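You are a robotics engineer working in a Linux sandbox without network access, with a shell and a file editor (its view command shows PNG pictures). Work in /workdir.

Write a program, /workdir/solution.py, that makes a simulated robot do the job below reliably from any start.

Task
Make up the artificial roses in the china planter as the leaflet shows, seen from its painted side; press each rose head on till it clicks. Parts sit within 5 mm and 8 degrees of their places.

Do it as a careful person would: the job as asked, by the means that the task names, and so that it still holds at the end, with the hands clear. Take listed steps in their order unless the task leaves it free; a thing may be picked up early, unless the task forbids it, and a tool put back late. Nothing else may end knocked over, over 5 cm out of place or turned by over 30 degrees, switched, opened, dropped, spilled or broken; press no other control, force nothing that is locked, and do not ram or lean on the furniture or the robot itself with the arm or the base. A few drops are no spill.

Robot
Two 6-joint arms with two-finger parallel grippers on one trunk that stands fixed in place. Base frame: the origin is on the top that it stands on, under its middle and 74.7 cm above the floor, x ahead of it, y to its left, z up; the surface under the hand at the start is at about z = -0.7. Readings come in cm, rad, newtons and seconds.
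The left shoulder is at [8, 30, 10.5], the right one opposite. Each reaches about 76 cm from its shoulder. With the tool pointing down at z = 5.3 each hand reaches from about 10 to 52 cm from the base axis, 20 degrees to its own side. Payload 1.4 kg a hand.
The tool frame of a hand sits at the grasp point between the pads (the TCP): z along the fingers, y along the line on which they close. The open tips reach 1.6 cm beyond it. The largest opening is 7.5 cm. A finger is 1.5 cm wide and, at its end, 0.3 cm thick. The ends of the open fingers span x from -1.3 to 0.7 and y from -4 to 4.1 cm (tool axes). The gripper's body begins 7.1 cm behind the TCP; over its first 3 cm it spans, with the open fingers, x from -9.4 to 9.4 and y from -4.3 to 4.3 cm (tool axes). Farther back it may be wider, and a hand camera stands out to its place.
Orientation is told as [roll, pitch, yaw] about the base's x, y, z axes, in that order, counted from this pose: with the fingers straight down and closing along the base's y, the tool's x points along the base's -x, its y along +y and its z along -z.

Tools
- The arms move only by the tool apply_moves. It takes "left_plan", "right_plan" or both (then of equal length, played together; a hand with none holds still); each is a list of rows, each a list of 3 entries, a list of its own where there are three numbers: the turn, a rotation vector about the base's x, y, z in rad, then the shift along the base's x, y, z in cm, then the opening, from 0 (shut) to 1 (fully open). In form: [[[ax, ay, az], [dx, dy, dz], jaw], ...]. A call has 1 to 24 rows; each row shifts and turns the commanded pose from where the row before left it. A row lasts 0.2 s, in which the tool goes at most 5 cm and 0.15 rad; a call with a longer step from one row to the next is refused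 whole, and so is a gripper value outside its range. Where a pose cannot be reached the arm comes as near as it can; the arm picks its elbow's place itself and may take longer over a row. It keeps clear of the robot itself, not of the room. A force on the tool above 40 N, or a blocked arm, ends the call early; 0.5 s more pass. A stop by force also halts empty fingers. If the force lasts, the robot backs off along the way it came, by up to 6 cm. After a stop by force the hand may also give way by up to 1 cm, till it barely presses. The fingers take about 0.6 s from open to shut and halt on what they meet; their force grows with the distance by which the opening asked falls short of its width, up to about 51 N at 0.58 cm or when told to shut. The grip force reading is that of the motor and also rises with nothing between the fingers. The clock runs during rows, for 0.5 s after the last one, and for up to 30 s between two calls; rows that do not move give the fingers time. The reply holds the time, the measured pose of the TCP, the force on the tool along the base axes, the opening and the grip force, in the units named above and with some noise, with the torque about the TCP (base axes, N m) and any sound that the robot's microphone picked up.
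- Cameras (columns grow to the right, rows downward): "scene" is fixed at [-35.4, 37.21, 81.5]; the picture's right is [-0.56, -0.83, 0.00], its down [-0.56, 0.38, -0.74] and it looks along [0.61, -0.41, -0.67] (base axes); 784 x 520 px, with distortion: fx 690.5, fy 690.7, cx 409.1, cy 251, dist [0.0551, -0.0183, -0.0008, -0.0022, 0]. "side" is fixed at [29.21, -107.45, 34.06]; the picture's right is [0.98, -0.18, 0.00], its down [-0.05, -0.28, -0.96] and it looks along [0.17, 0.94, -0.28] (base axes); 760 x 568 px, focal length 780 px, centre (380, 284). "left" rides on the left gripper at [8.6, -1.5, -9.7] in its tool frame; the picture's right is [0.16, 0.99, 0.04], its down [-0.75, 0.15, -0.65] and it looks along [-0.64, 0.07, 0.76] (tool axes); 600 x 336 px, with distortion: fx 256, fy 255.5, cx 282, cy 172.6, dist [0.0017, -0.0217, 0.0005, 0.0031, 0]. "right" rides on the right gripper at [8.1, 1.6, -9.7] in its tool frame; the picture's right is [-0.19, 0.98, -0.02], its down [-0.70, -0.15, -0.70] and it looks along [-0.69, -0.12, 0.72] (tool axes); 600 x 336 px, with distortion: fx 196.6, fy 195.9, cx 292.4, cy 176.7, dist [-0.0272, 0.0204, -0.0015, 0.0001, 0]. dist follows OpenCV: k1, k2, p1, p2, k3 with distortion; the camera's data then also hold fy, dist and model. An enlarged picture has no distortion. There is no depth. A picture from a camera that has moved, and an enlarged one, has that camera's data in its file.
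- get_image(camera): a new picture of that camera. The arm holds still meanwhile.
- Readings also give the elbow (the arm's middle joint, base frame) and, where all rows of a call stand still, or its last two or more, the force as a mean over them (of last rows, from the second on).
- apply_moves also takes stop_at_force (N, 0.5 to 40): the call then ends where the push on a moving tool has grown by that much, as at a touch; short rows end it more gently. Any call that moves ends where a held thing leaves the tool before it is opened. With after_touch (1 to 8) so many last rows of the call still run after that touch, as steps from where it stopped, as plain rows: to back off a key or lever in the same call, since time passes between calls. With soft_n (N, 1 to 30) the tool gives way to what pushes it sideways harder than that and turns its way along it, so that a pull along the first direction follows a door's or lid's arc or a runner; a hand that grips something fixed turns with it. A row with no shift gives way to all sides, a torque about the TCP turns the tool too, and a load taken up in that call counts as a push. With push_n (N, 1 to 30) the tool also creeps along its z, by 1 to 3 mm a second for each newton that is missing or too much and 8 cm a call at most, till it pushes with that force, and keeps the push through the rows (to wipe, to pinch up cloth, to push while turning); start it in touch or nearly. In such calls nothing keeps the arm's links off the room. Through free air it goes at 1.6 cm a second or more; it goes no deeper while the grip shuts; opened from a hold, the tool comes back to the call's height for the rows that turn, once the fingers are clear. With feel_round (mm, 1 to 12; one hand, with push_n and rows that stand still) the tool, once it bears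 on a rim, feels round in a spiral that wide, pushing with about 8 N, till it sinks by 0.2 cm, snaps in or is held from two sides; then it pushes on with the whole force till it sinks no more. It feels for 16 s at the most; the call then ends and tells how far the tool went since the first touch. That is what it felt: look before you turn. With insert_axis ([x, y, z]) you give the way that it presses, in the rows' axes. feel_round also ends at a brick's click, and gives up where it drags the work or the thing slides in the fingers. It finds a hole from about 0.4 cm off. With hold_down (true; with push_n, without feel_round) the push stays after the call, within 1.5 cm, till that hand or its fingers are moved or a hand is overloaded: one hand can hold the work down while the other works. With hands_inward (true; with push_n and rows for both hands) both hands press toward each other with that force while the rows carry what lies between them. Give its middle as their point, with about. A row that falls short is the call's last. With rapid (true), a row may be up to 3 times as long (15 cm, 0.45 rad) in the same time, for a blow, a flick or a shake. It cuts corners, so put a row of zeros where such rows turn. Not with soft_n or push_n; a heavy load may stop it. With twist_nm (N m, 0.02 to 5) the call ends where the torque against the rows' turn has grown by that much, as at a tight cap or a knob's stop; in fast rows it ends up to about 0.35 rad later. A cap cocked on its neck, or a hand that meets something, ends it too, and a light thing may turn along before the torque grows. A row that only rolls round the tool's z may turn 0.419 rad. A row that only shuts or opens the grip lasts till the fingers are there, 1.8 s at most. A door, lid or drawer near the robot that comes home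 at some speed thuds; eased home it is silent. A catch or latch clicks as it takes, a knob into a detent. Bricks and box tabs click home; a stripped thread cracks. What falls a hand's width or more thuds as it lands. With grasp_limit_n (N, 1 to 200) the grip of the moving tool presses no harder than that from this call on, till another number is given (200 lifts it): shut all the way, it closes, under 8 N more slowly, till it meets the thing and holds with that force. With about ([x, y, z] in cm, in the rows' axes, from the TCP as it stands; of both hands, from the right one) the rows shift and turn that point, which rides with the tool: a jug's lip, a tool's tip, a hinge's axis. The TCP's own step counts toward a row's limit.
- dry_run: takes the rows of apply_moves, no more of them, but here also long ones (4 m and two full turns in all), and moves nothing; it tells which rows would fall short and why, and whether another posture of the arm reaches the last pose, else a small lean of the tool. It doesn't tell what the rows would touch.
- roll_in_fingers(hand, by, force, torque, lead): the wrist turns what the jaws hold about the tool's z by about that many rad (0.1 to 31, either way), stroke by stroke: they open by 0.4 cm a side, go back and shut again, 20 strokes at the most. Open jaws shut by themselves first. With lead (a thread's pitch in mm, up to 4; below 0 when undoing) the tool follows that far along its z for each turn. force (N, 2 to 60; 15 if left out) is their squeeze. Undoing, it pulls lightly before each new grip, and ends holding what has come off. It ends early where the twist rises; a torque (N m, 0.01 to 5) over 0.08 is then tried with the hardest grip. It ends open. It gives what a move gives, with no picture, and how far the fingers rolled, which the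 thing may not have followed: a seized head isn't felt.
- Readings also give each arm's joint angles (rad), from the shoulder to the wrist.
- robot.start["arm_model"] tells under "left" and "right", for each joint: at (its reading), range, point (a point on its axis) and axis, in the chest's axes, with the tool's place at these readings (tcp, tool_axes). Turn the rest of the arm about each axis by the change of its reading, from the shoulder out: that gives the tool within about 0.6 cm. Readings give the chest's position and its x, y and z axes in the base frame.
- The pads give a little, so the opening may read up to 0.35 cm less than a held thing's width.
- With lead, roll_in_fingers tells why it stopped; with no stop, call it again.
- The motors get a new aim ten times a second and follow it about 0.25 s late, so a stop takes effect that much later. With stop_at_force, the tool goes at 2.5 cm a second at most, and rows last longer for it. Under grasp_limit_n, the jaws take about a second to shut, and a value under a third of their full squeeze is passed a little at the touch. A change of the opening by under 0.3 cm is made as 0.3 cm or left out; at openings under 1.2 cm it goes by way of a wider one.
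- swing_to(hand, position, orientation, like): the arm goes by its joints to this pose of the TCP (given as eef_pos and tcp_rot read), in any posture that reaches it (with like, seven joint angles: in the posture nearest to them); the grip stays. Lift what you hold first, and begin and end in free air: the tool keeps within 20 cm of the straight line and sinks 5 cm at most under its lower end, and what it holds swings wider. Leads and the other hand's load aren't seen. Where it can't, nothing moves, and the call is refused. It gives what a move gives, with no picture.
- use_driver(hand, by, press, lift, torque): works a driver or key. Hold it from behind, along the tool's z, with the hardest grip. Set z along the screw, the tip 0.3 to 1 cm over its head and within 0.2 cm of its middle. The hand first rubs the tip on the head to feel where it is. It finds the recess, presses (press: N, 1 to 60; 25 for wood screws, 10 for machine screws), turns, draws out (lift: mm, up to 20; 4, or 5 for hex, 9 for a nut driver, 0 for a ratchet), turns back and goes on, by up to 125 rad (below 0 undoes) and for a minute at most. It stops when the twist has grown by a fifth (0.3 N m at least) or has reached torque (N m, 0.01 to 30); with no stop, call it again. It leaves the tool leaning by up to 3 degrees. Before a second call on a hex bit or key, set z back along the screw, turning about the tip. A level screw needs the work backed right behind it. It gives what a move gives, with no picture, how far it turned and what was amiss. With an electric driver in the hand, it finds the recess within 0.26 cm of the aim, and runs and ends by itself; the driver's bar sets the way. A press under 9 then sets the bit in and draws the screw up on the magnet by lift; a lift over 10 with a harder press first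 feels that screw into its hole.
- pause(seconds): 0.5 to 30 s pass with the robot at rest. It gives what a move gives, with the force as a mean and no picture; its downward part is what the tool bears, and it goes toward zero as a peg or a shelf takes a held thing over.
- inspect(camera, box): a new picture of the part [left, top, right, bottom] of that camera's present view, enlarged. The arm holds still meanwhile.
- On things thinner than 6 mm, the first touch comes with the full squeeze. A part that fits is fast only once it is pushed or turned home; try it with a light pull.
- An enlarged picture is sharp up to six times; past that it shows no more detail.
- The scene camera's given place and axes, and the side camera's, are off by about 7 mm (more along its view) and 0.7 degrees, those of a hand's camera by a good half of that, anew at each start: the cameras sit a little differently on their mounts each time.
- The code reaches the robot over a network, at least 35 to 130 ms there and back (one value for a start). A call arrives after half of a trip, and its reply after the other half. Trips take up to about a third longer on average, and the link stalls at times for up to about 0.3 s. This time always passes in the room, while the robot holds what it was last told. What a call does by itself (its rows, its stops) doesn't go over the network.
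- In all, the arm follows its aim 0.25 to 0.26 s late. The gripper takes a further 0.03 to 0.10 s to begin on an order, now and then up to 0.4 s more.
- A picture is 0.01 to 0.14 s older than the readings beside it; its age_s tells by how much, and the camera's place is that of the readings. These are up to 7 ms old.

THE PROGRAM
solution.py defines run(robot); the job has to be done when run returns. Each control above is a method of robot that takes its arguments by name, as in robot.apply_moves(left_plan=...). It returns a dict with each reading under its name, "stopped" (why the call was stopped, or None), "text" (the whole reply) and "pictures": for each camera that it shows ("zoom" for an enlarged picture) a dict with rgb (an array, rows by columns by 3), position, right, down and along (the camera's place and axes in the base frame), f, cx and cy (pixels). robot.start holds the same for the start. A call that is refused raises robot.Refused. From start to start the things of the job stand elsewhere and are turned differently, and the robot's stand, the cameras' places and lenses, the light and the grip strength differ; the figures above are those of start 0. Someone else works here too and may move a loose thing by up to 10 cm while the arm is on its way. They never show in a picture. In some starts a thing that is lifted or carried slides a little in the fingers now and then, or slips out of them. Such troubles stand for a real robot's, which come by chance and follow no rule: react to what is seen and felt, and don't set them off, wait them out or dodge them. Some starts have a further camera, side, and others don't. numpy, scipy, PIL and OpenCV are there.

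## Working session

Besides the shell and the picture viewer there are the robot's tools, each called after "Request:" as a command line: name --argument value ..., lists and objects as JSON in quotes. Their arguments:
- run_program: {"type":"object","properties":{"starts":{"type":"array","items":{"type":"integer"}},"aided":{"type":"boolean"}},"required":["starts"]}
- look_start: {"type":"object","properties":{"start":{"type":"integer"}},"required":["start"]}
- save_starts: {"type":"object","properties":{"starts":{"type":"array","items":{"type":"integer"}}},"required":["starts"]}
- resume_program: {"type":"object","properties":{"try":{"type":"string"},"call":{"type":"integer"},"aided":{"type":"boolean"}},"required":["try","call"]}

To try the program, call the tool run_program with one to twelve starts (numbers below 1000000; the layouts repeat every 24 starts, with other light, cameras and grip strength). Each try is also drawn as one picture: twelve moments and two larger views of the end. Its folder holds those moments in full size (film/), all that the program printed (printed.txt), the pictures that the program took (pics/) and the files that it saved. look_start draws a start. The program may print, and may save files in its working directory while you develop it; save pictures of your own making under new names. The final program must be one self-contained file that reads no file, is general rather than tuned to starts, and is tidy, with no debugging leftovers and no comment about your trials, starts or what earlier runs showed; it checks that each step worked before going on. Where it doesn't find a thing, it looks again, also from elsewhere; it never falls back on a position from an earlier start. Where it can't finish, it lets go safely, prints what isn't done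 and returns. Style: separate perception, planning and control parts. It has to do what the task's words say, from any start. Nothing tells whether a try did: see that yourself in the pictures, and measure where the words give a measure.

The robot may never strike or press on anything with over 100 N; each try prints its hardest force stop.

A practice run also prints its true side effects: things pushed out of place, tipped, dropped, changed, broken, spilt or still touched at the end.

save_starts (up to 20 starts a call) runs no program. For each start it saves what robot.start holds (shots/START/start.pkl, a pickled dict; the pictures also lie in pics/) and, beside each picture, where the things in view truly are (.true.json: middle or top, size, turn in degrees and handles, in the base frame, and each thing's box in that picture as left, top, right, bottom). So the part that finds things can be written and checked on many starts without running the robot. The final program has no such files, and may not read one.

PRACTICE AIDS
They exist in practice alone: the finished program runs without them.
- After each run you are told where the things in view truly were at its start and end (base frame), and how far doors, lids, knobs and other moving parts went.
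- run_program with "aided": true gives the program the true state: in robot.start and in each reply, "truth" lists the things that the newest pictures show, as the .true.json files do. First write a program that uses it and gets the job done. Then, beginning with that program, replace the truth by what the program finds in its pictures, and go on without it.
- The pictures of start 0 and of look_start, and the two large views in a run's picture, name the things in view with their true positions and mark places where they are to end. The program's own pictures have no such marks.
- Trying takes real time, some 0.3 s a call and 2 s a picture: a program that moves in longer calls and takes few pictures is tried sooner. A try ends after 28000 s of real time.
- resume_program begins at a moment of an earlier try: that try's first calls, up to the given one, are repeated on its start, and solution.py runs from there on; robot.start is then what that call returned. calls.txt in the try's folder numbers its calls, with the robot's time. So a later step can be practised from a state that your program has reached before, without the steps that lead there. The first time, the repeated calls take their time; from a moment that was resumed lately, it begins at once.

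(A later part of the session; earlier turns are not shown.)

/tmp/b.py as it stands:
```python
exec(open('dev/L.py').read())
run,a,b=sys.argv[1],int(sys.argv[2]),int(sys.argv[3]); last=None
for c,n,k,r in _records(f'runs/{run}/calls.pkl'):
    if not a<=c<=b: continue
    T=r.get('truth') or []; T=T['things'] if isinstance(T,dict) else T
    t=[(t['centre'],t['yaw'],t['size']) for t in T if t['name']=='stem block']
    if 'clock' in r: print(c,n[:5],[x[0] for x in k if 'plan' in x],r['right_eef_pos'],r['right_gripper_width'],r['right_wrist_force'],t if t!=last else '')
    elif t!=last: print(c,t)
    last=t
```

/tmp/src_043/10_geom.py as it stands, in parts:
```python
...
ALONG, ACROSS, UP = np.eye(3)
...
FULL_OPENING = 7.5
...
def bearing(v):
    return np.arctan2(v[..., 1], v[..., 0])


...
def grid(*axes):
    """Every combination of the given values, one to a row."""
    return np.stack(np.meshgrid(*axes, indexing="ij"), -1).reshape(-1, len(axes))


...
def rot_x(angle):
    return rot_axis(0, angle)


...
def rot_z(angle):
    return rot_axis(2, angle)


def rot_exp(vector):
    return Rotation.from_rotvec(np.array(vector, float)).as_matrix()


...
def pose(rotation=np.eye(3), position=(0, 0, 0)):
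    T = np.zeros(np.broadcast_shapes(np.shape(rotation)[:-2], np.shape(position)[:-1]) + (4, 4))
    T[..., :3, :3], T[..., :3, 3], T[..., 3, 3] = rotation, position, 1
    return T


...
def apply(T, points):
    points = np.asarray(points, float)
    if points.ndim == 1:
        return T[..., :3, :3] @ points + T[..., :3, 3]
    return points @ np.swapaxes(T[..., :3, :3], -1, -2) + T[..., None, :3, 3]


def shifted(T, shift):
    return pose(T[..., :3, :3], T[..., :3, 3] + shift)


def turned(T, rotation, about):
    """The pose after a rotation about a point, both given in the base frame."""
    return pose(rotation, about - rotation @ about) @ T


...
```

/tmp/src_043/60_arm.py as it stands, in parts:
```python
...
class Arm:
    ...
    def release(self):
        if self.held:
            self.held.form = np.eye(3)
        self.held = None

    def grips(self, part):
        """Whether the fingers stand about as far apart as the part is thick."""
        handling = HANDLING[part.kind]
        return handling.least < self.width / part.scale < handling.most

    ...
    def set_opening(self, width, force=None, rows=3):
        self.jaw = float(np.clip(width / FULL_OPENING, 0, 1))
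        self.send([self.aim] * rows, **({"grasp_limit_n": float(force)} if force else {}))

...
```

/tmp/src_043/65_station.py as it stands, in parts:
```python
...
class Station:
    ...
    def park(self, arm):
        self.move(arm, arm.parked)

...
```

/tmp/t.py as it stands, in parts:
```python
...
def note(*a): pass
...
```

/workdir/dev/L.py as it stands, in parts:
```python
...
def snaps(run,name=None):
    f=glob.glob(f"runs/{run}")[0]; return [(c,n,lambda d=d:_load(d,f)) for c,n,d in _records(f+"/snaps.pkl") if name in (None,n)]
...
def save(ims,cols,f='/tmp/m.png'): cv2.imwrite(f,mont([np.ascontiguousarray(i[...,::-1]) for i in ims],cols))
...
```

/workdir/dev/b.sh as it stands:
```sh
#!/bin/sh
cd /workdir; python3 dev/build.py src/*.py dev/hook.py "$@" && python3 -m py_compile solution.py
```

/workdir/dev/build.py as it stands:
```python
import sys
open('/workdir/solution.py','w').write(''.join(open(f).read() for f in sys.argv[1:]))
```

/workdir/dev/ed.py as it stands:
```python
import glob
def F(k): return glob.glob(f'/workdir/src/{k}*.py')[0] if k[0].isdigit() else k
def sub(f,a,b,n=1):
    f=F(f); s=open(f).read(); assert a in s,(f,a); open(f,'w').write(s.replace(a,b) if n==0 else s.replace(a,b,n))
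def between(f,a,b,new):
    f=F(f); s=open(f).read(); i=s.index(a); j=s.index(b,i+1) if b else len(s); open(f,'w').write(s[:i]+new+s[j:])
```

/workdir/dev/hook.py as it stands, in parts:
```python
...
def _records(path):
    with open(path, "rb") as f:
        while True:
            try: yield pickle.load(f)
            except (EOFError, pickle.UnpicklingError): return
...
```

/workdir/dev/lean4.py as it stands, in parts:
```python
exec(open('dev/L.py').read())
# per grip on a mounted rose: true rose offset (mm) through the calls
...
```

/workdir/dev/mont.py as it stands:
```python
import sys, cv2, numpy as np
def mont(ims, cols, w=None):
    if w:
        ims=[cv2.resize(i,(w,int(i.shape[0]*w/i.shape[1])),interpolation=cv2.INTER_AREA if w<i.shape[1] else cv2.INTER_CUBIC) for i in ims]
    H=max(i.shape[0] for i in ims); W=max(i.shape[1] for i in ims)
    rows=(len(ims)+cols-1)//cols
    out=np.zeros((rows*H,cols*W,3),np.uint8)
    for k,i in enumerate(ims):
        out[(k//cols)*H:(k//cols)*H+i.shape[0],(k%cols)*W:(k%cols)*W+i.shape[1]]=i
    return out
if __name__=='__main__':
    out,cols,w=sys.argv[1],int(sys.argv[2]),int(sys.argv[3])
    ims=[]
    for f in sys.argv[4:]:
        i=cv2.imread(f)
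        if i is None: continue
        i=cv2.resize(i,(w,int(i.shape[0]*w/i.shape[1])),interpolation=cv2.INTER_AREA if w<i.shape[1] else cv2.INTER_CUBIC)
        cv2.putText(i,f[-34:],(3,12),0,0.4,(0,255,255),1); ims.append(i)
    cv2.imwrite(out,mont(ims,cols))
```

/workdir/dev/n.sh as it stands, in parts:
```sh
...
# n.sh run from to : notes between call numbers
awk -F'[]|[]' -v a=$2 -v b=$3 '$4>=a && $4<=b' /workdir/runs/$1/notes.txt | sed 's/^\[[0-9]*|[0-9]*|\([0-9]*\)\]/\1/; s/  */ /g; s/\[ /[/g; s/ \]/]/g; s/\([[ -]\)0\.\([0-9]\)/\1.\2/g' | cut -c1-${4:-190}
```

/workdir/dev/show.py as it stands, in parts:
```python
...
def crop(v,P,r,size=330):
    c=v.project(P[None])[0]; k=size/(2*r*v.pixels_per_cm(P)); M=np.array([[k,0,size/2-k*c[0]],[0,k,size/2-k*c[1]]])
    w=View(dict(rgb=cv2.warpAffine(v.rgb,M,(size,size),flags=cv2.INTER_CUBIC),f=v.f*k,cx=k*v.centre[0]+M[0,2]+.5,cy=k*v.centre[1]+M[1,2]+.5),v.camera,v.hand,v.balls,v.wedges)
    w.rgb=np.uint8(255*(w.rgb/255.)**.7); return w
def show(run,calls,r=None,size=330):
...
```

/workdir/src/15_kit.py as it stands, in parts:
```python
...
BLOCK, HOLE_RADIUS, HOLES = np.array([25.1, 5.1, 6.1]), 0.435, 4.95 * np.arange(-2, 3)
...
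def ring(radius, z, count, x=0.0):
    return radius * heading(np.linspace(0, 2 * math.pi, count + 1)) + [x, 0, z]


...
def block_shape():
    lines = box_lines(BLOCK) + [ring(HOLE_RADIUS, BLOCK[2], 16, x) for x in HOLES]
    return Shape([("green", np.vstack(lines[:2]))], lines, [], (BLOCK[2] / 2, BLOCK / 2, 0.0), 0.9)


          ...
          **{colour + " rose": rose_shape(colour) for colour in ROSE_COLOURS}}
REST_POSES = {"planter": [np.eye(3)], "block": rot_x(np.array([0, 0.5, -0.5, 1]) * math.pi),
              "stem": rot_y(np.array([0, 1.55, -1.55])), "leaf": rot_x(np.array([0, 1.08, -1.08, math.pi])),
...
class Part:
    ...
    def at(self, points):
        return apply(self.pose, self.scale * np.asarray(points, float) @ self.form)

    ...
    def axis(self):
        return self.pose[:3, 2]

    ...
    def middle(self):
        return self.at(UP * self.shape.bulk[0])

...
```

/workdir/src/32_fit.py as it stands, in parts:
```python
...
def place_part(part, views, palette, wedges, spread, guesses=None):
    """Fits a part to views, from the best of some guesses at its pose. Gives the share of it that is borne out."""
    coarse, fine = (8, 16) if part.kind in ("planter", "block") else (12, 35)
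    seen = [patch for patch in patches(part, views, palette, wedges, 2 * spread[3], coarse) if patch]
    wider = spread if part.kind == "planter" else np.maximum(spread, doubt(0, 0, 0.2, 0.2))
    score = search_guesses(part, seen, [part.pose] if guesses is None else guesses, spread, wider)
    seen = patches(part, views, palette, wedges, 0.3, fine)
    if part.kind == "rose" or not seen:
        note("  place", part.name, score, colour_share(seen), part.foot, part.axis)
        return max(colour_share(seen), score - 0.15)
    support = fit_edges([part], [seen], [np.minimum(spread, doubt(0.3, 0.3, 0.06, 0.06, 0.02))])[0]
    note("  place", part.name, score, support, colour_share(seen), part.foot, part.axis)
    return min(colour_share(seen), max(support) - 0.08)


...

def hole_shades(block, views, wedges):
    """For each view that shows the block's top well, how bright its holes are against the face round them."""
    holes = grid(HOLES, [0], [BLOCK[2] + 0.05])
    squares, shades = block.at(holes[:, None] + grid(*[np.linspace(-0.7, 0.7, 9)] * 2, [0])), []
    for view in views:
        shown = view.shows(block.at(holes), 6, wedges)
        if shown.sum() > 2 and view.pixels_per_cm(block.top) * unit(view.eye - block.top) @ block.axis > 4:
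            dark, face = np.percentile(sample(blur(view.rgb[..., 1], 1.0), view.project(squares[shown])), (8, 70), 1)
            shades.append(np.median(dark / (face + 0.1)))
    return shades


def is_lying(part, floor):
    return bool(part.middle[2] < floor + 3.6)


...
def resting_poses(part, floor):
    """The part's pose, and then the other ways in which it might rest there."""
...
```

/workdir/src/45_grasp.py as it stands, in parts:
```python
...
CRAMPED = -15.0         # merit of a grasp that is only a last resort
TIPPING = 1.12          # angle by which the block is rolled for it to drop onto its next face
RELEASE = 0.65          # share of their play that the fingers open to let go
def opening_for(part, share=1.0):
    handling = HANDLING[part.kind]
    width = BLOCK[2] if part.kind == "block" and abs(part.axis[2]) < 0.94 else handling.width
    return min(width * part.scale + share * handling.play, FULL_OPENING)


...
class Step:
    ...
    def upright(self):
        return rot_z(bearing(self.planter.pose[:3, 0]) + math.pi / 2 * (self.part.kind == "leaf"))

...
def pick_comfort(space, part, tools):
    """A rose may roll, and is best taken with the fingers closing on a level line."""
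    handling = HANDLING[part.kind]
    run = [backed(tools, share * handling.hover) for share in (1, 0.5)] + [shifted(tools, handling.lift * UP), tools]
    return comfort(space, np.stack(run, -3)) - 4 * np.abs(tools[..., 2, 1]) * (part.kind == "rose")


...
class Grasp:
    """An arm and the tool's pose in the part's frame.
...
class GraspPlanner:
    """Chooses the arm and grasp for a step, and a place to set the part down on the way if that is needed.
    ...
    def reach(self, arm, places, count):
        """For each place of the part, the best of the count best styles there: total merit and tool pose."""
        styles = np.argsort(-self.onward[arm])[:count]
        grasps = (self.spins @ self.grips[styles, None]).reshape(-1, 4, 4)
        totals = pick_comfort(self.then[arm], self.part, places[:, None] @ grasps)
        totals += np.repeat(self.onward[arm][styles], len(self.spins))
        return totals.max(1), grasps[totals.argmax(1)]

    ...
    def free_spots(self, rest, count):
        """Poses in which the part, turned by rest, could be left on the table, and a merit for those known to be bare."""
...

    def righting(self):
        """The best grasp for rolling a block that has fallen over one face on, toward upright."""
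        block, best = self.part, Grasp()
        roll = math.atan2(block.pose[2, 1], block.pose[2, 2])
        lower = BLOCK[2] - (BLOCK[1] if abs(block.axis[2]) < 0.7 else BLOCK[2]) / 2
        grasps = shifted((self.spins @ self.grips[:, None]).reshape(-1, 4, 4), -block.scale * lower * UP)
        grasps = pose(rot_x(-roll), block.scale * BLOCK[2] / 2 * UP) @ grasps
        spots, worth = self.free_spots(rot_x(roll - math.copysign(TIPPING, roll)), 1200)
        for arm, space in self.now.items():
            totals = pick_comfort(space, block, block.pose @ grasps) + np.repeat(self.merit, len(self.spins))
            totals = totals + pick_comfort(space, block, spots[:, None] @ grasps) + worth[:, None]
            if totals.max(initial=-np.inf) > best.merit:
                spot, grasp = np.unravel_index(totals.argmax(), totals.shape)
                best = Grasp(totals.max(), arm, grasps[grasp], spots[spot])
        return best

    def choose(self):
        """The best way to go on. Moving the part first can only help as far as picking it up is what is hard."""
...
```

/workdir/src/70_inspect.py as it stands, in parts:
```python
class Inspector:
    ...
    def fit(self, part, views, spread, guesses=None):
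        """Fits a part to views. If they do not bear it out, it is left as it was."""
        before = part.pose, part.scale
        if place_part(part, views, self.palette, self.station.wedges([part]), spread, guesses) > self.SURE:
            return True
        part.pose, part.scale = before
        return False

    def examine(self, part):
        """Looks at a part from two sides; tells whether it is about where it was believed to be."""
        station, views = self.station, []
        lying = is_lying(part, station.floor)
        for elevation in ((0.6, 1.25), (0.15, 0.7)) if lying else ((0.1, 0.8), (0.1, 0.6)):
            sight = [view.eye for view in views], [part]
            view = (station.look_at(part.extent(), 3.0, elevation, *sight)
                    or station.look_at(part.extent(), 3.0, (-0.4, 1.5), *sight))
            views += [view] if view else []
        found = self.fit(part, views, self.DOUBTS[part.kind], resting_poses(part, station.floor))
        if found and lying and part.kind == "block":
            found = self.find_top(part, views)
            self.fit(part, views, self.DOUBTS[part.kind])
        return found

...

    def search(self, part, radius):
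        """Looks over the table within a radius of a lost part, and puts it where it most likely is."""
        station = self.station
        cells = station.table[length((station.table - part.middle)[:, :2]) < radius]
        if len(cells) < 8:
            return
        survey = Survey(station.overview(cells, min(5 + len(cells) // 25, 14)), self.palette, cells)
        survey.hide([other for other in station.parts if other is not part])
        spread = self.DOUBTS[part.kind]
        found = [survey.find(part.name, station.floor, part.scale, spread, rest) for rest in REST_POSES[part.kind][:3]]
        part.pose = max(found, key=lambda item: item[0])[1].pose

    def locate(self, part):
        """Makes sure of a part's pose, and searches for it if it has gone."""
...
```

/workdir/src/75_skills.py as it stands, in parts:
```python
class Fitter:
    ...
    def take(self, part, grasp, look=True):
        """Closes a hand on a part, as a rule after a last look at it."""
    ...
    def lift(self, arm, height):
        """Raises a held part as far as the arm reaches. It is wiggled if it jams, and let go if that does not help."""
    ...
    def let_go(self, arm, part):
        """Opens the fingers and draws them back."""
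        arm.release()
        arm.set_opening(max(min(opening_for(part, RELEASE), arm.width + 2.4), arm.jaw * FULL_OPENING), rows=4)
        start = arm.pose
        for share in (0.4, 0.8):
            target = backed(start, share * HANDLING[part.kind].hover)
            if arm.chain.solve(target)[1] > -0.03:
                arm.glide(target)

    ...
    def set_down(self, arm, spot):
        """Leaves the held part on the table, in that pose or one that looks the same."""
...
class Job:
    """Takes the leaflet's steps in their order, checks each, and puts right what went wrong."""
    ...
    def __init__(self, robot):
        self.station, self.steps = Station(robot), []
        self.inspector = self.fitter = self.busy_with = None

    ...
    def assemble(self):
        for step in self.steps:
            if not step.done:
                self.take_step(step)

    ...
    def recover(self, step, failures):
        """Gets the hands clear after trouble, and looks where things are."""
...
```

```bash
cd /workdir && python3 - <<'E'
import re,glob
v=[]
for f in glob.glob('runs/04[23]*/notes.txt')+glob.glob('runs/03[23]*/notes.txt'):
    for l in open(f):
        m=re.search(r'place block \[?([-0-9.]+)\]? \[([^\]]*)\] ([0-9.]+)',l)
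        if m and float(m[3])>.5 and '183' not in f: v.append((max(map(float,m[2].split())),float(m[1]),float(m[3]),f[14:17]))
v.sort(); print(v[:12])
exec(open('dev/ed.py').read())
sub('45','abs(part.axis[2]) < 0.94 else','abs(part.axis[2]) < 0.7 else')
sub('45','''        roll = math.atan2(block.pose[2, 1], block.pose[2, 2])
''','''        roll = round(math.atan2(block.pose[2, 1], block.pose[2, 2]) / (math.pi / 2)) * math.pi / 2
''')
sub('75','''        arm.release()
        arm.set_opening(max(min(opening_for(part, RELEASE), arm.width + 2.4), arm.jaw * FULL_OPENING), rows=4)
''','''        least = arm.width + 0.8 if arm.held else arm.jaw * FULL_OPENING
        arm.release()
        arm.set_opening(max(min(opening_for(part, RELEASE), arm.width + 2.4), least), rows=4)
''')
sub('32','''    coarse, fine = (8, 16) if part.kind in ("planter", "block") else (12, 35)
''','''    coarse, fine, by_chance = (8, 16, 0.16) if part.kind in ("planter", "block") else (12, 35, 0.08)
''')
sub('32','max(support) - 0.08)','max(support) - by_chance)')
exec(open('dev/L.py').read())
for r in ('043_start170','043_start185','043_start174'): print(r,[(c,n) for c,n,_ in snaps(r) if n in('take_step',)][:2])
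E
```

```text
[(0.36, 0.33, 0.74, '135'), (0.48, 0.62, 0.57, '128'), (0.92, 1.04, 0.99, '137'), (0.94, 1.39, 0.75, '101'), (0.94, 1.4, 0.94, '177'), (0.94, 1.41, 0.96, '158'), (0.94, 1.43, 0.96, '165'), (0.94, 1.56, 0.9, '184'), (0.94, 1.56, 0.92, '136'), (0.94, 1.56, 0.94, '143'), (0.94, 1.76, 0.93, '164'), (0.95, 1.24, 0.86, '108')]
043_start170 [(186, 'take_step'), (221, 'take_step')]
043_start185 [(197, 'take_step'), (238, 'take_step')]
043_start174 [(189, 'take_step'), (224, 'take_step')]
```

```bash
cd /workdir && cat > exp/roll.py <<'E'
RESUME = ("043_start185", 197, 1)
_assemble0 = Job.assemble
def _assemble(job):
    step = job.steps[0]; block = step.part; F = job.fitter
    flip = lambda: turned(block.pose, rot_exp(math.pi * block.pose[:3, 0]), block.middle)
    job.station.bare_spots += list(block.at(grid(HOLES[1:4], [0], [0])))
    for _ in range(2):
        block.pose = flip()
        g = GraspPlanner(job.station, step).choose()
        F.take(block, g, look=False); F.lift(g.arm, 4); F.set_down(g.arm, g.spot)
        job.inspector.locate(block); note("INJECTED", block.axis)
    _assemble0(job)
Job.assemble = _assemble
E
dev/b.sh exp/roll.py
```

```text
(no output)
```

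Request:
resume_program --try "043_start185" --call 197 --aided true

```text
start 185: the program ran to its end; ended at 402 s after 28 calls; force stops 0; side effects: none; picture: runs/046_start185/film.png
truly, at the start (base frame, cm): china planter middle [45.3, -18.5, 2.8], turned -99.0 degrees; stem block middle [23.4, -16.0, 3.1], turned 115.0 degrees; short flower stem middle [45.6, 16.0, 6.7], turned -96.0 degrees; medium flower stem middle [44.2, 2.5, 8.5], turned -96.0 degrees; leaf pair middle [60.7, 11.2, 0.7], turned 3.0 degrees; long flower stem middle [45.8, 20.5, 10.4], turned -96.0 degrees; leaf pair middle [39.7, 29.3, 0.7], turned 111.0 degrees; medium flower stem middle [45.1, 11.5, 8.5], turned -96.0 degrees; leaf pair middle [29.6, 3.7, 1.8], turned -89.0 degrees; short flower stem middle [44.6, 7.0, 6.7], turned -96.0 degrees; blue rose head middle [13.3, -51.4, 1.6], turned 108.0 degrees; pink rose head middle [33.3, -45.2, 2.7], turned 116.0 degrees; white rose head middle [19.0, -35.9, 1.6], turned -111.0 degrees; yellow rose head middle [29.4, -33.2, 1.6], turned 29.0 degrees; red rose head middle [33.6, -60.1, 2.7], turned -65.0 degrees; rose planter leaflet middle [62.7, -20.7, 13.3], turned -95.0 degrees
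truly, at the end (base frame, cm): china planter middle [45.3, -18.5, 2.8], turned -99.0 degrees; stem block middle [26.4, -21.2, 2.5], turned 37.0 degrees; short flower stem middle [45.6, 16.0, 6.7], turned -96.0 degrees; medium flower stem middle [44.2, 2.5, 8.5], turned -96.0 degrees; leaf pair middle [60.7, 11.2, 0.7], turned 3.0 degrees; long flower stem middle [45.8, 20.5, 10.4], turned -96.0 degrees; leaf pair middle [39.7, 29.3, 0.7], turned 111.0 degrees; medium flower stem middle [45.1, 11.5, 8.5], turned -96.0 degrees; leaf pair middle [29.6, 3.7, 1.8], turned -89.0 degrees; short flower stem middle [44.6, 7.0, 6.7], turned -96.0 degrees; blue rose head middle [13.3, -51.4, 1.6], turned 108.0 degrees; pink rose head middle [33.3, -45.2, 2.7], turned 116.0 degrees; white rose head middle [19.0, -35.9, 1.6], turned -111.0 degrees; yellow rose head middle [29.4, -33.2, 1.6], turned 29.0 degrees; red rose head middle [33.6, -60.1, 2.7], turned -65.0 degrees
gave up no hand can get at the block
Not done: the block is not in its place
```

```bash
cd /workdir && grep -v "  block\|  down\|joint\|enter\|sink\|confirm" runs/046_start185/notes.txt | cut -c1-150 | head -50
```

```text
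[152|4|0] take block -1.12 left tilt 2.69 [0.   0.   0.38] [ 23.09 -16.11   6.59] [ 23.62 -18.58   5.45]
[163|4|9]   grip [ 0.03 -0.05  0.02] 5.54 [-0.1  0.5  0.9]
[166|4|11]   carry -0.87 [-1.32  0.41  2.24 -0.67  0.12  1.4 ]
[189|8|25]   place block 1.74 [0.95 0.96] 0.89 [ 24.07 -18.62   2.62] [ 0.6  -0.8   0.01]
[189|8|25]   place block 1.81 [0.73 0.97] 0.89 [ 28.06 -23.97   2.66] [-0.6   0.8  -0.01]
[189|8|25] INJECTED [-0.6   0.8  -0.01]
[206|14|28] END 311 MB
```

```bash
cd /workdir && cat > /tmp/r.py <<'E'
exec(open('dev/L.py').read())
job,=snaps('046_start185','finish')[0][2](); st=job.station; step=job.steps[0]; block=step.part
print(block.pose, st.floor, block.scale)
self=GraspPlanner(st,step)
roll = round(math.atan2(block.pose[2, 1], block.pose[2, 2]) / (math.pi / 2)) * math.pi / 2
lower = BLOCK[2] - (BLOCK[1] if abs(block.axis[2]) < 0.7 else BLOCK[2]) / 2
grasps = shifted((self.spins @ self.grips[:, None]).reshape(-1, 4, 4), -block.scale * lower * UP)
grasps = pose(rot_x(-roll), block.scale * BLOCK[2] / 2 * UP) @ grasps
spots, worth = self.free_spots(rot_x(roll - math.copysign(TIPPING, roll)), 1200)
print(roll,len(spots))
for arm, space in self.now.items():
    print(pick_comfort(space, block, block.pose @ grasps).max(), pick_comfort(space, block, spots[:, None] @ grasps).max())
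print(self.choose().merit)
E
python3 /tmp/r.py
```

```text
[[  0.8   -0.     0.6   24.08]
 [  0.6    0.01  -0.8  -18.64]
 [ -0.     1.     0.01   2.62]
 [  0.     0.     0.     1.  ]] 0.07794060978639195 1.0906186989423379
1.5707963267948966 292
-inf -0.5683414295412108
-17.64273476203003 -1.476614472740692
-inf
```

```bash
cd /workdir && python3 - <<'E'
exec(open('dev/ed.py').read())
sub('45','''        for arm, space in self.now.items():
            totals = pick_comfort(space, block, block.pose @ grasps)''','''        feet = apply(spots, block.scale * BLOCK[2] / 2 * UP) * [1, 1, 0] + self.station.floor * UP
        worth += np.max([self.reach(arm, pose(rot_z(bearing(spots[:, :3, 0])), feet), 12)[0] for arm in self.now], axis=0)
        for arm, space in self.now.items():
            totals = pick_comfort(space, block, block.pose @ grasps)''')
sub('exp/roll.py',"        job.inspector.locate(block)","        g.arm.reserved = []; job.inspector.locate(block)")
E
dev/b.sh exp/roll.py
```

```text
(no output)
```

Request:
resume_program --try "043_start185" --call 197 --aided true

```text
start 185: the program ran to its end; ended at 521 s after 97 calls; force stops 0; side effects: none; picture: runs/047_start185/film.png
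truly, at the start (base frame, cm): china planter middle [45.3, -18.5, 2.8], turned -99.0 degrees; stem block middle [23.4, -16.0, 3.1], turned 115.0 degrees; short flower stem middle [45.6, 16.0, 6.7], turned -96.0 degrees; medium flower stem middle [44.2, 2.5, 8.5], turned -96.0 degrees; leaf pair middle [60.7, 11.2, 0.7], turned 3.0 degrees; long flower stem middle [45.8, 20.5, 10.4], turned -96.0 degrees; leaf pair middle [39.7, 29.3, 0.7], turned 111.0 degrees; medium flower stem middle [45.1, 11.5, 8.5], turned -96.0 degrees; leaf pair middle [29.6, 3.7, 1.8], turned -89.0 degrees; short flower stem middle [44.6, 7.0, 6.7], turned -96.0 degrees; blue rose head middle [13.3, -51.4, 1.6], turned 108.0 degrees; pink rose head middle [33.3, -45.2, 2.7], turned 116.0 degrees; white rose head middle [19.0, -35.9, 1.6], turned -111.0 degrees; yellow rose head middle [29.4, -33.2, 1.6], turned 29.0 degrees; red rose head middle [33.6, -60.1, 2.7], turned -65.0 degrees; rose planter leaflet middle [62.7, -20.7, 13.3], turned -95.0 degrees
truly, at the end (base frame, cm): china planter middle [45.3, -18.5, 2.8], turned -99.0 degrees; stem block middle [45.3, -18.4, 4.1], turned 81.0 degrees; short flower stem middle [45.6, 16.0, 6.7], turned -96.0 degrees; medium flower stem middle [44.2, 2.5, 8.5], turned -96.0 degrees; leaf pair middle [60.7, 11.2, 0.7], turned 3.0 degrees; long flower stem middle [45.8, 20.5, 10.4], turned -96.0 degrees; leaf pair middle [39.7, 29.3, 0.7], turned 111.0 degrees; medium flower stem middle [45.1, 11.5, 8.5], turned -96.0 degrees; leaf pair middle [29.6, 3.7, 1.8], turned -89.0 degrees; short flower stem middle [44.6, 7.0, 6.7], turned -96.0 degrees; blue rose head middle [13.3, -51.4, 1.6], turned 108.0 degrees; pink rose head middle [33.3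, -45.2, 2.7], turned 116.0 degrees; white rose head middle [19.0, -35.9, 1.6], turned -111.0 degrees; yellow rose head middle [29.4, -33.2, 1.6], turned 29.0 degrees; red rose head middle [33.6, -60.1, 2.7], turned -65.0 degrees
```

```bash
cd /workdir && grep -v "  block\|  down\|joint\|enter\|sink\|confirm" runs/047_start185/notes.txt | cut -c1-150 | head -50
```

```text
[4|5|0] take block -2.37 left tilt 2.69 [0.   0.   0.38] [ 23.09 -16.11   6.59] [ 23.62 -18.58   5.45]
[19|5|11]   grip [-0.02  0.01  0.03] 5.56 [ 1.  -1.5  0.8]
[23|5|13]   carry -0.87 [-1.32  0.4   2.25 -0.67  0.11  1.4 ]
[54|8|29]   place block 1.75 [0.94 0.96] 0.9 [ 24.06 -18.57   2.62] [ 0.57 -0.82  0.01]
[54|8|29]   place block 1.81 [0.79 0.97] 0.9 [ 27.89 -24.03   2.66] [-0.58  0.82 -0.01]
[54|8|29] INJECTED [-0.58  0.82 -0.01]
[59|13|29] take block -3.06 right tilt 1.57 [0.   2.4  3.32] [ 24.07 -18.59   2.62] [ 28.48 -13.9    1.29]
[73|13|37]   grip [-0.07 -0.03 -0.09] 6.64 [ 0.7 -0.7  1.4]
[78|13|39]   carry -1.37 [1.14 0.35 2.14 0.74 1.11 0.16]
[104|16|54]   place block 1.92 [0.98 0.96] 0.85 [ 27.91 -13.49  -0.02] [-0.  0.  1.]
[105|16|54]   place block 1.93 [0.98 0.96] 0.85 [ 27.91 -13.49  -0.02] [-0.  0.  1.]
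[105|16|54] INJECTED [-0.  0.  1.]
[105|16|54] take block -1.07 right tilt 0.35 [0.   0.   6.23] [ 27.91 -13.49  -0.02] None
[110|17|57]   place block 1.66 [0.97] 0.93 [ 27.86 -13.49  -0.03] [-0.  0.  1.]
[116|17|64]   grip [-0.04  0.02 -0.01] 5.56 [-0.5 -0.2 -1. ]
[120|17|66]   carry -0.8 [ 0.24  0.56  1.26  1.2  -0.32 -1.15]
[161|26|78]   dip [-0.12 -0.02 -0.07] [-2.6 -0.5 -1.6]
[190|26|94]   place block 1.42 [0.9  0.97] 0.98 [ 45.12 -18.56   0.99] [-0.02  0.01  1.  ]
[190|26|94] check block offset 0.3 high -0.19 twist -0.0 True
[195|26|97] END 309 MB
```

```bash
cd /workdir && cat > /tmp/v.py <<'E'
__name__='x'; exec(open('dev/show.py').read())
ims=[]
for run,cs in (('043_start185',(133,201,200,202)),('047_start185',(54,57))):
    n=0
    for c,_,get in snaps(run,'fit'):
        if c in cs:
            I,part,views,*_=get()
            if part.kind!='block' or (c==54 and n): continue
            for v in views:
                for x in (-4.95,):
                    w=crop(v,part.at((x,0,6.1)),3.5,400); ims.append(w.rgb); n+=1
    print(run,n)
save(ims,3)
E
python3 /tmp/v.py
```

```text
043_start185 3
047_start185 3
```

View /tmp/m.png

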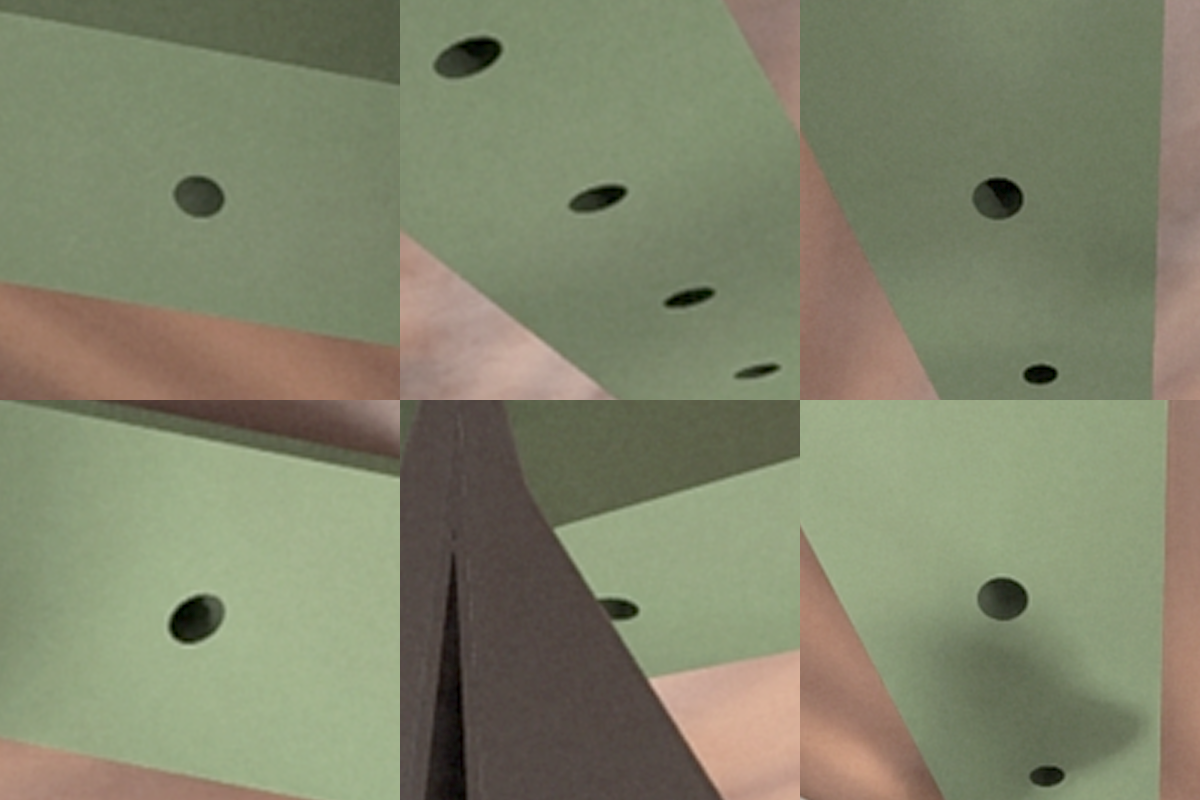

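```bash
cd /workdir && python3 - <<'E'
exec(open('dev/L.py').read())
for c,n,k,r in _records('runs/047_start185/calls.pkl'):
    T=r.get('truth') or []; T=T['things'] if isinstance(T,dict) else T
    if c in (0,5,20,29,37,45,54,57,94): print(c,[t for t in T if t['name']=='stem block'])
E
```

```text
0 [{'name': 'stem block', 'centre': [23.4, -16.0, 3.1], 'size': [27.2, 5.6, 6.6], 'yaw': 115.0, 'tilt': 0, 'foot_top_z': [-0.3, 6.4]}]
5 [{'name': 'stem block', 'centre': [23.4, -16.0, 3.1], 'size': [27.2, 5.6, 6.6], 'yaw': 115.0, 'tilt': 0, 'foot_top_z': [-0.3, 6.4]}]
20 [{'name': 'stem block', 'centre': [25.9, -20.9, 3.8], 'size': [27.2, 5.6, 6.6], 'yaw': 36.0, 'tilt': 62, 'foot_top_z': [-0.3, 8.0]}]
29 [{'name': 'stem block', 'centre': [26.3, -21.2, 2.5], 'size': [27.2, 5.6, 6.6], 'yaw': 35.0, 'tilt': 90, 'foot_top_z': [-0.3, 5.3]}]
37 [{'name': 'stem block', 'centre': [26.3, -21.2, 2.5], 'size': [27.2, 5.6, 6.6], 'yaw': 35.0, 'tilt': 90, 'foot_top_z': [-0.3, 5.3]}]
45 [{'name': 'stem block', 'centre': [30.0, -14.6, 4.6], 'size': [27.2, 5.6, 6.6], 'yaw': 54.0, 'tilt': 153, 'foot_top_z': [0.4, 8.9]}]
54 [{'name': 'stem block', 'centre': [28.2, -13.4, 3.1], 'size': [27.2, 5.6, 6.6], 'yaw': 56.0, 'tilt': 180, 'foot_top_z': [-0.3, 6.4]}]
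57 [{'name': 'stem block', 'centre': [28.2, -13.4, 3.1], 'size': [27.2, 5.6, 6.6], 'yaw': 56.0, 'tilt': 180, 'foot_top_z': [-0.3, 6.4]}]
94 [{'name': 'stem block', 'centre': [45.3, -18.4, 4.1], 'size': [27.2, 5.6, 6.6], 'yaw': 81.0, 'tilt': 180, 'foot_top_z': [0.8, 7.5]}]
```

```bash
cd /workdir && python3 - <<'E'
exec(open('dev/ed.py').read())
sub('15','rot_x(np.array([0, 0.5, -0.5, 1]) * math.pi)','rot_x(np.array([0, math.pi / 2]))')
sub('15','[ring(HOLE_RADIUS, BLOCK[2], 16, x) for x in HOLES]','[ring(HOLE_RADIUS, z, 16, x) for x in HOLES for z in (0, BLOCK[2])]')
between('32','def hole_shades(','def is_lying(','')
between('70','''        found = self.fit(part, views, self.DOUBTS[part.kind], resting_poses''','''    def search(''','''        return self.fit(part, views, self.DOUBTS[part.kind], resting_poses(part, station.floor))

''')
between('45','    def righting(self):','        for arm, space in self.now.items():\n            totals = pick_comfort(space, block','''    def righting(self):
        """The best grasp for tipping a block that has fallen on its side, so that it drops upright."""
        block, best, side = self.part, Grasp(), np.sign(self.part.pose[2, 1])
        lying = pose(rot_x(-side * math.pi / 2), block.scale * np.r_[0, side * (BLOCK[1] / 2 - BLOCK[2]), BLOCK[2] / 2])
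        grasps = lying @ (self.spins @ self.grips[:, None]).reshape(-1, 4, 4)
        spots, worth = self.free_spots(rot_x(side * TIPPING), 1200)
        uprights = pose(rot_z(bearing(spots[:, :3, 0])), spots[:, :3, 3] * [1, 1, 0] + self.station.floor * UP)
        worth += np.max([self.reach(arm, uprights, 12)[0] for arm in self.now], axis=0)
''')
sub('45','TIPPING = 1.12          # angle by which the block is rolled for it to drop onto its next face','TIPPING = 0.45          # lean from which the block drops upright')
E
cat > exp/roll.py <<'E'
RESUME = ("043_start170", 186, 1)
_assemble0 = Job.assemble
def _assemble(job):
    step = job.steps[0]; block = step.part; F = job.fitter
    job.station.bare_spots += list(block.at(grid(HOLES[1:4], [0], [0])))
    P = GraspPlanner(job.station, step)
    grasps = (P.spins @ P.grips[:, None]).reshape(-1, 4, 4); spots, w = P.free_spots(rot_x(1.1), 1200); best = Grasp()
    for arm, space in P.now.items():
        t = pick_comfort(space, block, block.pose @ grasps) + np.repeat(P.merit, 2) + pick_comfort(space, block, spots[:, None] @ grasps) + w[:, None]
        i, j = np.unravel_index(t.argmax(), t.shape)
        if t.max() > best.merit: best = Grasp(t.max(), arm, grasps[j], spots[i])
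    F.take(block, best); F.lift(best.arm, 4); F.set_down(best.arm, best.spot); best.arm.reserved = []
    job.station.park(best.arm)
    block.pose = pose(rot_z(bearing(block.pose[:3, 0]) + 0.2), np.r_[block.middle[:2] + 3, job.station.floor]); note("INJECTED")
    job.recover(step, 1)
    _assemble0(job)
Job.assemble = lambda job: (setattr(job, "busy_with", job.steps[0].part), _assemble(job))
E
dev/b.sh exp/roll.py
```

```text
(no output)
```

Request:
resume_program --try "043_start170" --call 186 --aided true

```text
start 170: the program ran to its end; ended at 515 s after 96 calls; force stops 0; side effects: none; picture: runs/048_start170/film.png
truly, at the start (base frame, cm): china planter middle [36.4, -1.9, 2.6], turned -97.0 degrees; stem block middle [20.1, -16.9, 2.7], turned -118.0 degrees; short flower stem middle [43.2, 9.7, 5.9], turned -90.0 degrees; medium flower stem middle [43.2, 21.5, 7.5], turned -90.0 degrees; leaf pair middle [48.6, 8.9, 0.7], turned -15.0 degrees; long flower stem middle [42.9, 25.4, 9.1], turned -90.0 degrees; leaf pair middle [18.4, 14.2, 0.7], turned -142.0 degrees; medium flower stem middle [43.2, 13.6, 7.5], turned -90.0 degrees; leaf pair middle [26.0, 36.9, 0.7], turned -82.0 degrees; short flower stem middle [43.2, 17.5, 5.9], turned -90.0 degrees; blue rose head middle [39.5, -49.5, 2.4], turned -38.0 degrees; yellow rose head middle [15.3, -36.6, 1.5], turned -121.0 degrees; white rose head middle [44.7, -28.2, 1.5], turned -9.0 degrees; red rose head middle [34.7, -35.7, 2.4], turned -149.0 degrees; pink rose head middle [46.7, -59.8, 1.5], turned -97.0 degrees; rose planter leaflet middle [64.1, -8.9, 13.6], turned -91.0 degrees
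truly, at the end (base frame, cm): china planter middle [36.4, -1.9, 2.6], turned -97.0 degrees; stem block middle [36.4, -1.8, 3.7], turned 83.0 degrees; short flower stem middle [43.2, 9.7, 5.9], turned -90.0 degrees; medium flower stem middle [43.2, 21.5, 7.5], turned -90.0 degrees; leaf pair middle [48.6, 8.9, 0.7], turned -15.0 degrees; long flower stem middle [42.9, 25.4, 9.1], turned -90.0 degrees; leaf pair middle [18.4, 14.2, 0.7], turned -142.0 degrees; medium flower stem middle [43.2, 13.6, 7.5], turned -90.0 degrees; leaf pair middle [26.0, 36.9, 0.7], turned -82.0 degrees; short flower stem middle [43.2, 17.5, 5.9], turned -90.0 degrees; blue rose head middle [39.5, -49.5, 2.4], turned -38.0 degrees; yellow rose head middle [15.3, -36.6, 1.5], turned -121.0 degrees; white rose head middle [44.7, -28.2, 1.5], turned -9.0 degrees; red rose head middle [34.7, -35.7, 2.4], turned -149.0 degrees; pink rose head middle [46.7, -59.8, 1.5], turned -97.0 degrees
```

```bash
cd /workdir && grep -v "  block\|  down\|joint\|enter\|sink\|confirm" runs/048_start170/notes.txt | cut -c1-150 | head -40; grep -n "take leaf\|TROUBLE\|check leaf" runs/043_start184/notes.txt | cut -c1-150
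```

```text
[163|3|0] take block -1.47 left tilt 0.45 [0.   0.   5.42] [ 19.85 -16.89   0.28] [ 17.6  -23.57   2.4 ]
[172|4|5]   place block 1.65 [0.98] 0.96 [ 19.9  -16.87   0.25] [-0.01  0.    1.  ]
[179|4|12]   grip [-0.02  0.    0.02] 4.85 [ 0.1 -0.3 -0.5]
[183|4|14]   carry -1.05 [-1.31  0.39  2.31 -0.7  -0.18 -1.46]
[209|5|23] INJECTED
[218|7|30]   place block 0.58 [0.1  0.83] 0.38 [ 18.71 -19.3    0.48] [-0.   -0.03  1.  ]
[248|9|52] block [0.82, 0.64, 0.62] [1.71, 1.46, 1.35]
[249|10|52] block [0.8, 0.62, 0.62] [1.34, 1.12, 1.09]
[256|12|56]   place block 1.73 [0.98 0.96] 0.97 [ 22.27 -24.58   0.19] [-0.  0.  1.]
[263|16|60]   place planter 1.96 [0.89 0.95] 0.89 [36.19 -1.93  0.09] [-0. -0.  1.]
[264|16|60] take block -1.18 right tilt 0.05 [0.   0.   5.43] [ 22.27 -24.58   0.19] None
[269|17|63]   place block 1.8 [0.98] 0.93 [ 22.22 -24.68   0.18] [0.   0.01 1.  ]
[275|17|69]   grip [-0.05 -0.01  0.08] 4.85 [-0.7 -0.4  0. ]
[280|17|71]   carry -0.78 [ 0.82  0.66  1.15  1.31 -0.04 -0.62]
[306|22|80]   dip [ 0.02 -0.01 -0.03] [-0.4 -1.3  0.1]
[325|22|94]   place block 1.57 [0.97 0.93] 1.0 [36.16 -1.83  1.28] [-0.01  0.    1.  ]
[325|22|94] check block offset 0.05 high -0.03 twist -0.0 True
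[330|22|96] END 265 MB
146:[667|53|455] take leaf -2.26 left tilt 0.6 [-0.5  -0.1   2.01] [44.31 59.83 -0.31] None
163:[716|54|497] check leaf offset 0.09 high 0.04 twist -0.03 True
164:[717|55|497] take leaf -2.11 left tilt 0.6 [-0.5   0.1   2.01] [16.5  43.24 -0.51] None
166:[724|55|501] TROUBLE the leaf is not where it was
172:[757|59|530] take leaf -1.42 left tilt 0.6 [-0.5   0.1   2.01] [16.77 53.21 -0.51] None
206:[861|60|622] TROUBLE the leaf did not find the medium stem
210:[901|63|649] take leaf -1.36 left tilt 0.6 [-0.5   0.1   2.01] [23.57  1.86 -0.53] None
241:[1005|64|736] TROUBLE the leaf did not find the medium stem
255:[1043|65|767] check leaf offset 0.2 high -0.13 twist -0.0 True
256:[1046|66|767] take leaf -2.4 left tilt 0.1 [0.09 0.   2.17] [17.81 30.19 -0.47] [23.46  1.94 -0.39]
262:[1079|68|793] take leaf -0.85 left tilt 0.5 [-0.4   0.17  2.06] [23.5   2.03 -0.51] None
280:[1124|69|830] check leaf offset 0.05 high -0.08 twist 0.02 True
```

```bash
cd /workdir && sed -i "s/(t\['centre'\],t\['yaw'\],t\['size'\])/(t['centre'],t['yaw'],t['tilt'])/" /tmp/b.py && python3 /tmp/b.py 048_start170 15 24; sed -n 176,205p runs/043_start184/notes.txt | cut -c1-210 | sed 's/^\[[0-9]*|[0-9]*|/[/'
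```

```text
15 apply ['l'] [17.37, -47.66, 35.42] 0.0 [0.6, 0.1, 0.2] [([18.6, -19.3, 9.8], -21.0, 44)]
16 apply ['l'] [17.37, -47.66, 35.43] 0.0 [0.0, -0.6, 0.6] [([21.7, -19.5, 7.6], 0.0, 62)]
17 apply ['l'] [17.37, -47.66, 35.43] 0.0 [0.0, 0.4, -1.1] [([22.0, -20.4, 6.6], -1.0, 66)]
18 apply ['l'] [17.37, -47.66, 35.43] 0.0 [0.0, -0.6, 0.1] [([21.8, -19.8, 6.4], 3.0, 67)]
19 apply ['l'] [17.37, -47.66, 35.43] 0.0 [0.3, 0.4, -0.6] [([22.4, -24.6, 2.7], 7.0, 0)]
20 apply ['l'] [17.37, -47.66, 35.43] 0.0 [0.6, 0.2, -0.5] 
21 apply ['l'] [17.37, -47.66, 35.43] 0.0 [0.8, -0.2, -0.8] 
22 apply ['l'] [17.37, -47.66, 35.43] 0.0 [0.1, 0.4, -0.6] 
23 apply ['l'] [17.37, -47.66, 35.43] 0.0 [1.3, -0.1, -0.3] 
24 swing [] [17.37, -47.66, 35.43] 0.0 [-0.2, -0.2, -0.1] 
[542]   carry -1.2 [-0.6  -0.19  2.07  0.77 -0.32 -0.52]
[546]   joint 1 [0.72 0.9  0.83 0.91] [0.48, 0.84] rel [-0.38  0.19  3.11] tilt [0.   0.01] [-0.  0.] twist 0.0 slip [-0.02 -0.02 -0.03] cross 0.9
[552]   joint 0 [0.73 0.87 0.88 0.9 ] [0.4, 0.83] rel [-0.05  0.01  0.39] tilt [ 0.01 -0.  ] [0. 0.] twist 0.0 slip [ 0.03  0.   -0.02] cross 0.89
[556]   enter [ 0.06 -0.03] -0.32
[557]   enter [ 0.12 -0.09] 0.12
[558]   MISS 0.17 0.28 [ 0.8 -0.5  2.4]
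[564]   joint 0 [0.77 0.89 0.89 0.9 ] [0.45, 0.85] rel [-0.03 -0.03  0.47] tilt [-0.   -0.01] [0. 0.] twist 0.01 slip [ 0.    0.01 -0.  ] cross 0.89
[568]   enter [-0.05  0.12] -0.11
[569]   enter [ 0.19 -0.04] 0.15
[570]   MISS 0.15 0.32 [ 1.1 -0.4  3.3]
[575]   joint 0 [0.77 0.87 0.89 0.9 ] [0.53, 0.81] rel [-0.02  0.06  0.46] tilt [-0.01 -0.01] [0. 0.] twist 0.02 slip [ 0.01  0.   -0.01] cross 0.89
[576]   enter [ 0.   -0.01] -0.26
[577]   enter [-0.03 -0.04] 0.15
[578]   MISS 0.21 0.28 [ 1. -1.  2.]
[582]   joint 0 [0.76 0.87 0.89 0.9 ] [0.6, 0.83] rel [-0.05  0.02  0.46] tilt [ 0.   -0.01] [0. 0.] twist 0.02 slip [ 0.01  0.   -0.01] cross 0.89
[586]   enter [-0.15  0.08] -0.05
[587]   enter [ 0.03 -0.03] 0.17
[588]   MISS 0.22 0.27 [ 1.2 -0.3  3. ]
[594]   joint 0 [0.73 0.87 0.89 0.9 ] [0.48, 0.89] rel [ 0.02 -0.02  0.48] tilt [-0.   -0.01] [0. 0.] twist 0.03 slip [-0.  0. -0.] cross 0.89
[598]   enter [-0.01  0.03] -0.11
[599]   enter [ 0.26 -0.14] 0.18
[600]   MISS 0.21 0.32 [1.5 0.  3.7]
[606]   joint 0 [0.8  0.87 0.89 0.9 ] [0.44, 0.85] rel [ 0.06 -0.01  0.53] tilt [ 0.   -0.02] [0. 0.] twist 0.04 slip [0. 0. 0.] cross 0.89
[610]   enter [-0.15  0.1 ] -0.15
[611]   enter [ 0.15 -0.09] 0.16
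[612]   MISS 0.17 0.39 [ 0.8 -1.4  3.3]
[617]   joint 0 [0.73 0.87 0.89 0.9 ] [0.58, 0.85] rel [ 0.09 -0.04  0.41] tilt [-0.   -0.01] [0. 0.] twist 0.04 slip [ 0.   -0.01  0.  ] cross 0.89
[619]   enter [-0.01  0.02] -0.36
[620]   enter [ 0.05 -0.02] 0.19
[621]   MISS 0.22 0.14 [1.9 0.3 2.7]
```

```bash
cd /workdir && sed -n 1,40p src/12_body.py | grep -n "STAND\|MAST"; R=1.6 python3 dev/show.py 043_start184:552,575 | cut -c1-100; sed -n 211,254p runs/043_start184/notes.txt | grep -v enter | cut -c1-170 | sed 's/^\[[0-9]*|[0-9]*|/[/'
```

```text
18:MAST = ((5.0, 6.0), (3.9, 9.5), (2.5, 99.0))                                # radius, top
19:STAND_BALLS = np.vstack([np.linspace([0, 0, 10, 2.5], [0, 0, 70, 2.5], 16), [[0, 0, 3, 6.5]],
  joint 0 [0.73 0.87 0.88 0.9 ] [0.4, 0.83] rel [-0.05  0.01  0.39] tilt [ 0.01 -0.  ] [0. 0.] twist
  joint 0 [0.77 0.87 0.89 0.9 ] [0.53, 0.81] rel [-0.02  0.06  0.46] tilt [-0.01 -0.01] [0. 0.] twis
[652]   place leaf 1.85 [0.94] 0.95 [23.74  1.67 -0.58] [-0.01 -0.    1.  ]
[652]   confirm [-0.17 -0.02  0.18]
[656]   grip [-0.02 -0.01  0.08] 0.87 [-1.2  1.1  0.1]
[658]   carry -0.99 [-0.59 -0.18  2.05  0.78 -0.31 -0.51]
[662]   joint 1 [0.81 0.91 0.84 0.9 ] [0.27, 0.76] rel [-0.23 -0.02  3.13] tilt [0.   0.01] [-0.01  0.  ] twist 0.07 slip [-0.15  0.02  0.01] cross 0.96
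[667]   joint 0 [0.82 0.9  0.88 0.88] [0.33, 0.76] rel [ 0.02 -0.01  0.33] tilt [-0.  0.] [-0.01  0.  ] twist 0.02 slip [ 0.01 -0.01  0.01] cross 0.94
[668]   MISS -0.02 0.24 [ 1.9 -1.2  2.2]
[674]   joint 0 [0.79 0.9  0.88 0.88] [0.41, 0.75] rel [-0.07  0.03  0.39] tilt [-0.01  0.01] [-0.01  0.  ] twist 0.03 slip [ 0.01 -0.01 -0.01] cross 0.94
[678]   MISS 0.19 0.22 [1.3 0.1 3.2]
[686]   joint 0 [0.79 0.85 0.88 0.9 ] [0.42, 0.85] rel [ 0.05 -0.07  0.41] tilt [-0.01  0.01] [-0.01  0.  ] twist 0.04 slip [ 0.01  0.01 -0.01] cross 0.94
[692]   MISS 0.17 0.31 [ 1.3 -0.8  2.7]
[696]   joint 0 [0.82 0.88 0.88 0.9 ] [0.5, 0.86] rel [-0.04 -0.02  0.45] tilt [-0.01  0.  ] [-0.01  0.  ] twist 0.04 slip [-0. -0. -0.] cross 0.94
[702]   MISS 0.21 0.26 [ 0.7 -1.   3.3]
[707]   joint 0 [0.8  0.87 0.89 0.9 ] [0.42, 0.9] rel [-0.    0.02  0.55] tilt [-0.01  0.01] [-0.01  0.  ] twist 0.05 slip [ 0.01  0.   -0.02] cross 0.94
[713]   MISS 0.18 0.37 [ 0.7 -1.2  3.1]
[722]   joint 0 [0.74 0.9  0.89 0.9 ] [0.55, 0.84] rel [0.07 0.04 0.47] tilt [-0.    0.01] [-0.  0.] twist 0.05 slip [ 0.   -0.01 -0.  ] cross 0.94
[726]   MISS 0.0 0.25 [ 0.4 -0.2  2.4]
[733]   joint 0 [0.82 0.84 0.88 0.9 ] [0.48, 0.89] rel [-0.01  0.02  0.45] tilt [-0.  0.] [-0.01  0.  ] twist 0.0 slip [-0.    0.02  0.  ] cross 0.92
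[735]   MISS 0.03 0.23 [ 0.8 -0.3  2.5]
[736] TROUBLE the leaf did not find the medium stem
[740]   carry -0.86 [-0.57 -0.22  2.09  0.73 -0.24 -0.38]
[745]   joint 1 [0.82 0.88 0.88 0.89] [0.58, 0.88] rel [-0.15  0.09  2.37] tilt [ 0.01 -0.01] [-0.01  0.  ] twist 0.01 slip [-0.02  0.    0.03] cross 0.92
[750]   joint 0 [0.87 0.9  0.9  0.89] [0.64, 0.87] rel [0.06 0.01 0.43] tilt [-0.01 -0.  ] [-0.  0.] twist 0.01 slip [0.   0.02 0.01] cross 0.92
[755]   sink 1.62 1.53 0.04 [1.8 0.  0.8]
[756]   sink 2.57 2.53 0.06 [ 1.3 -1.2  0.9]
[757]   sink 3.52 3.42 0.08 [0.6 0.2 1.9]
[758]   sink 4.47 4.33 0.08 [ 0.6 -0.1  0.7]
[759]   sink 5.42 5.41 0.04 [0.4 0.1 0.6]
[761]   joint 0 [0.81 0.   0.89 0.  ] [0.9, 1.0] rel [ 0.07 -0.05 -5.42] tilt [-0.01 -0.  ] [-0.  0.] twist -0.0 slip [-0.04 -0.04  0.05] cross 0.92
[762]   straight [ 0.02 -0.02 -0.03] 5.45 [ 1.3 -1.4 -0.2]
[767]   place leaf 1.28 [0.92 0.73] 0.94 [34.21 15.7  10.23] [-0.01  0.    1.  ]
```

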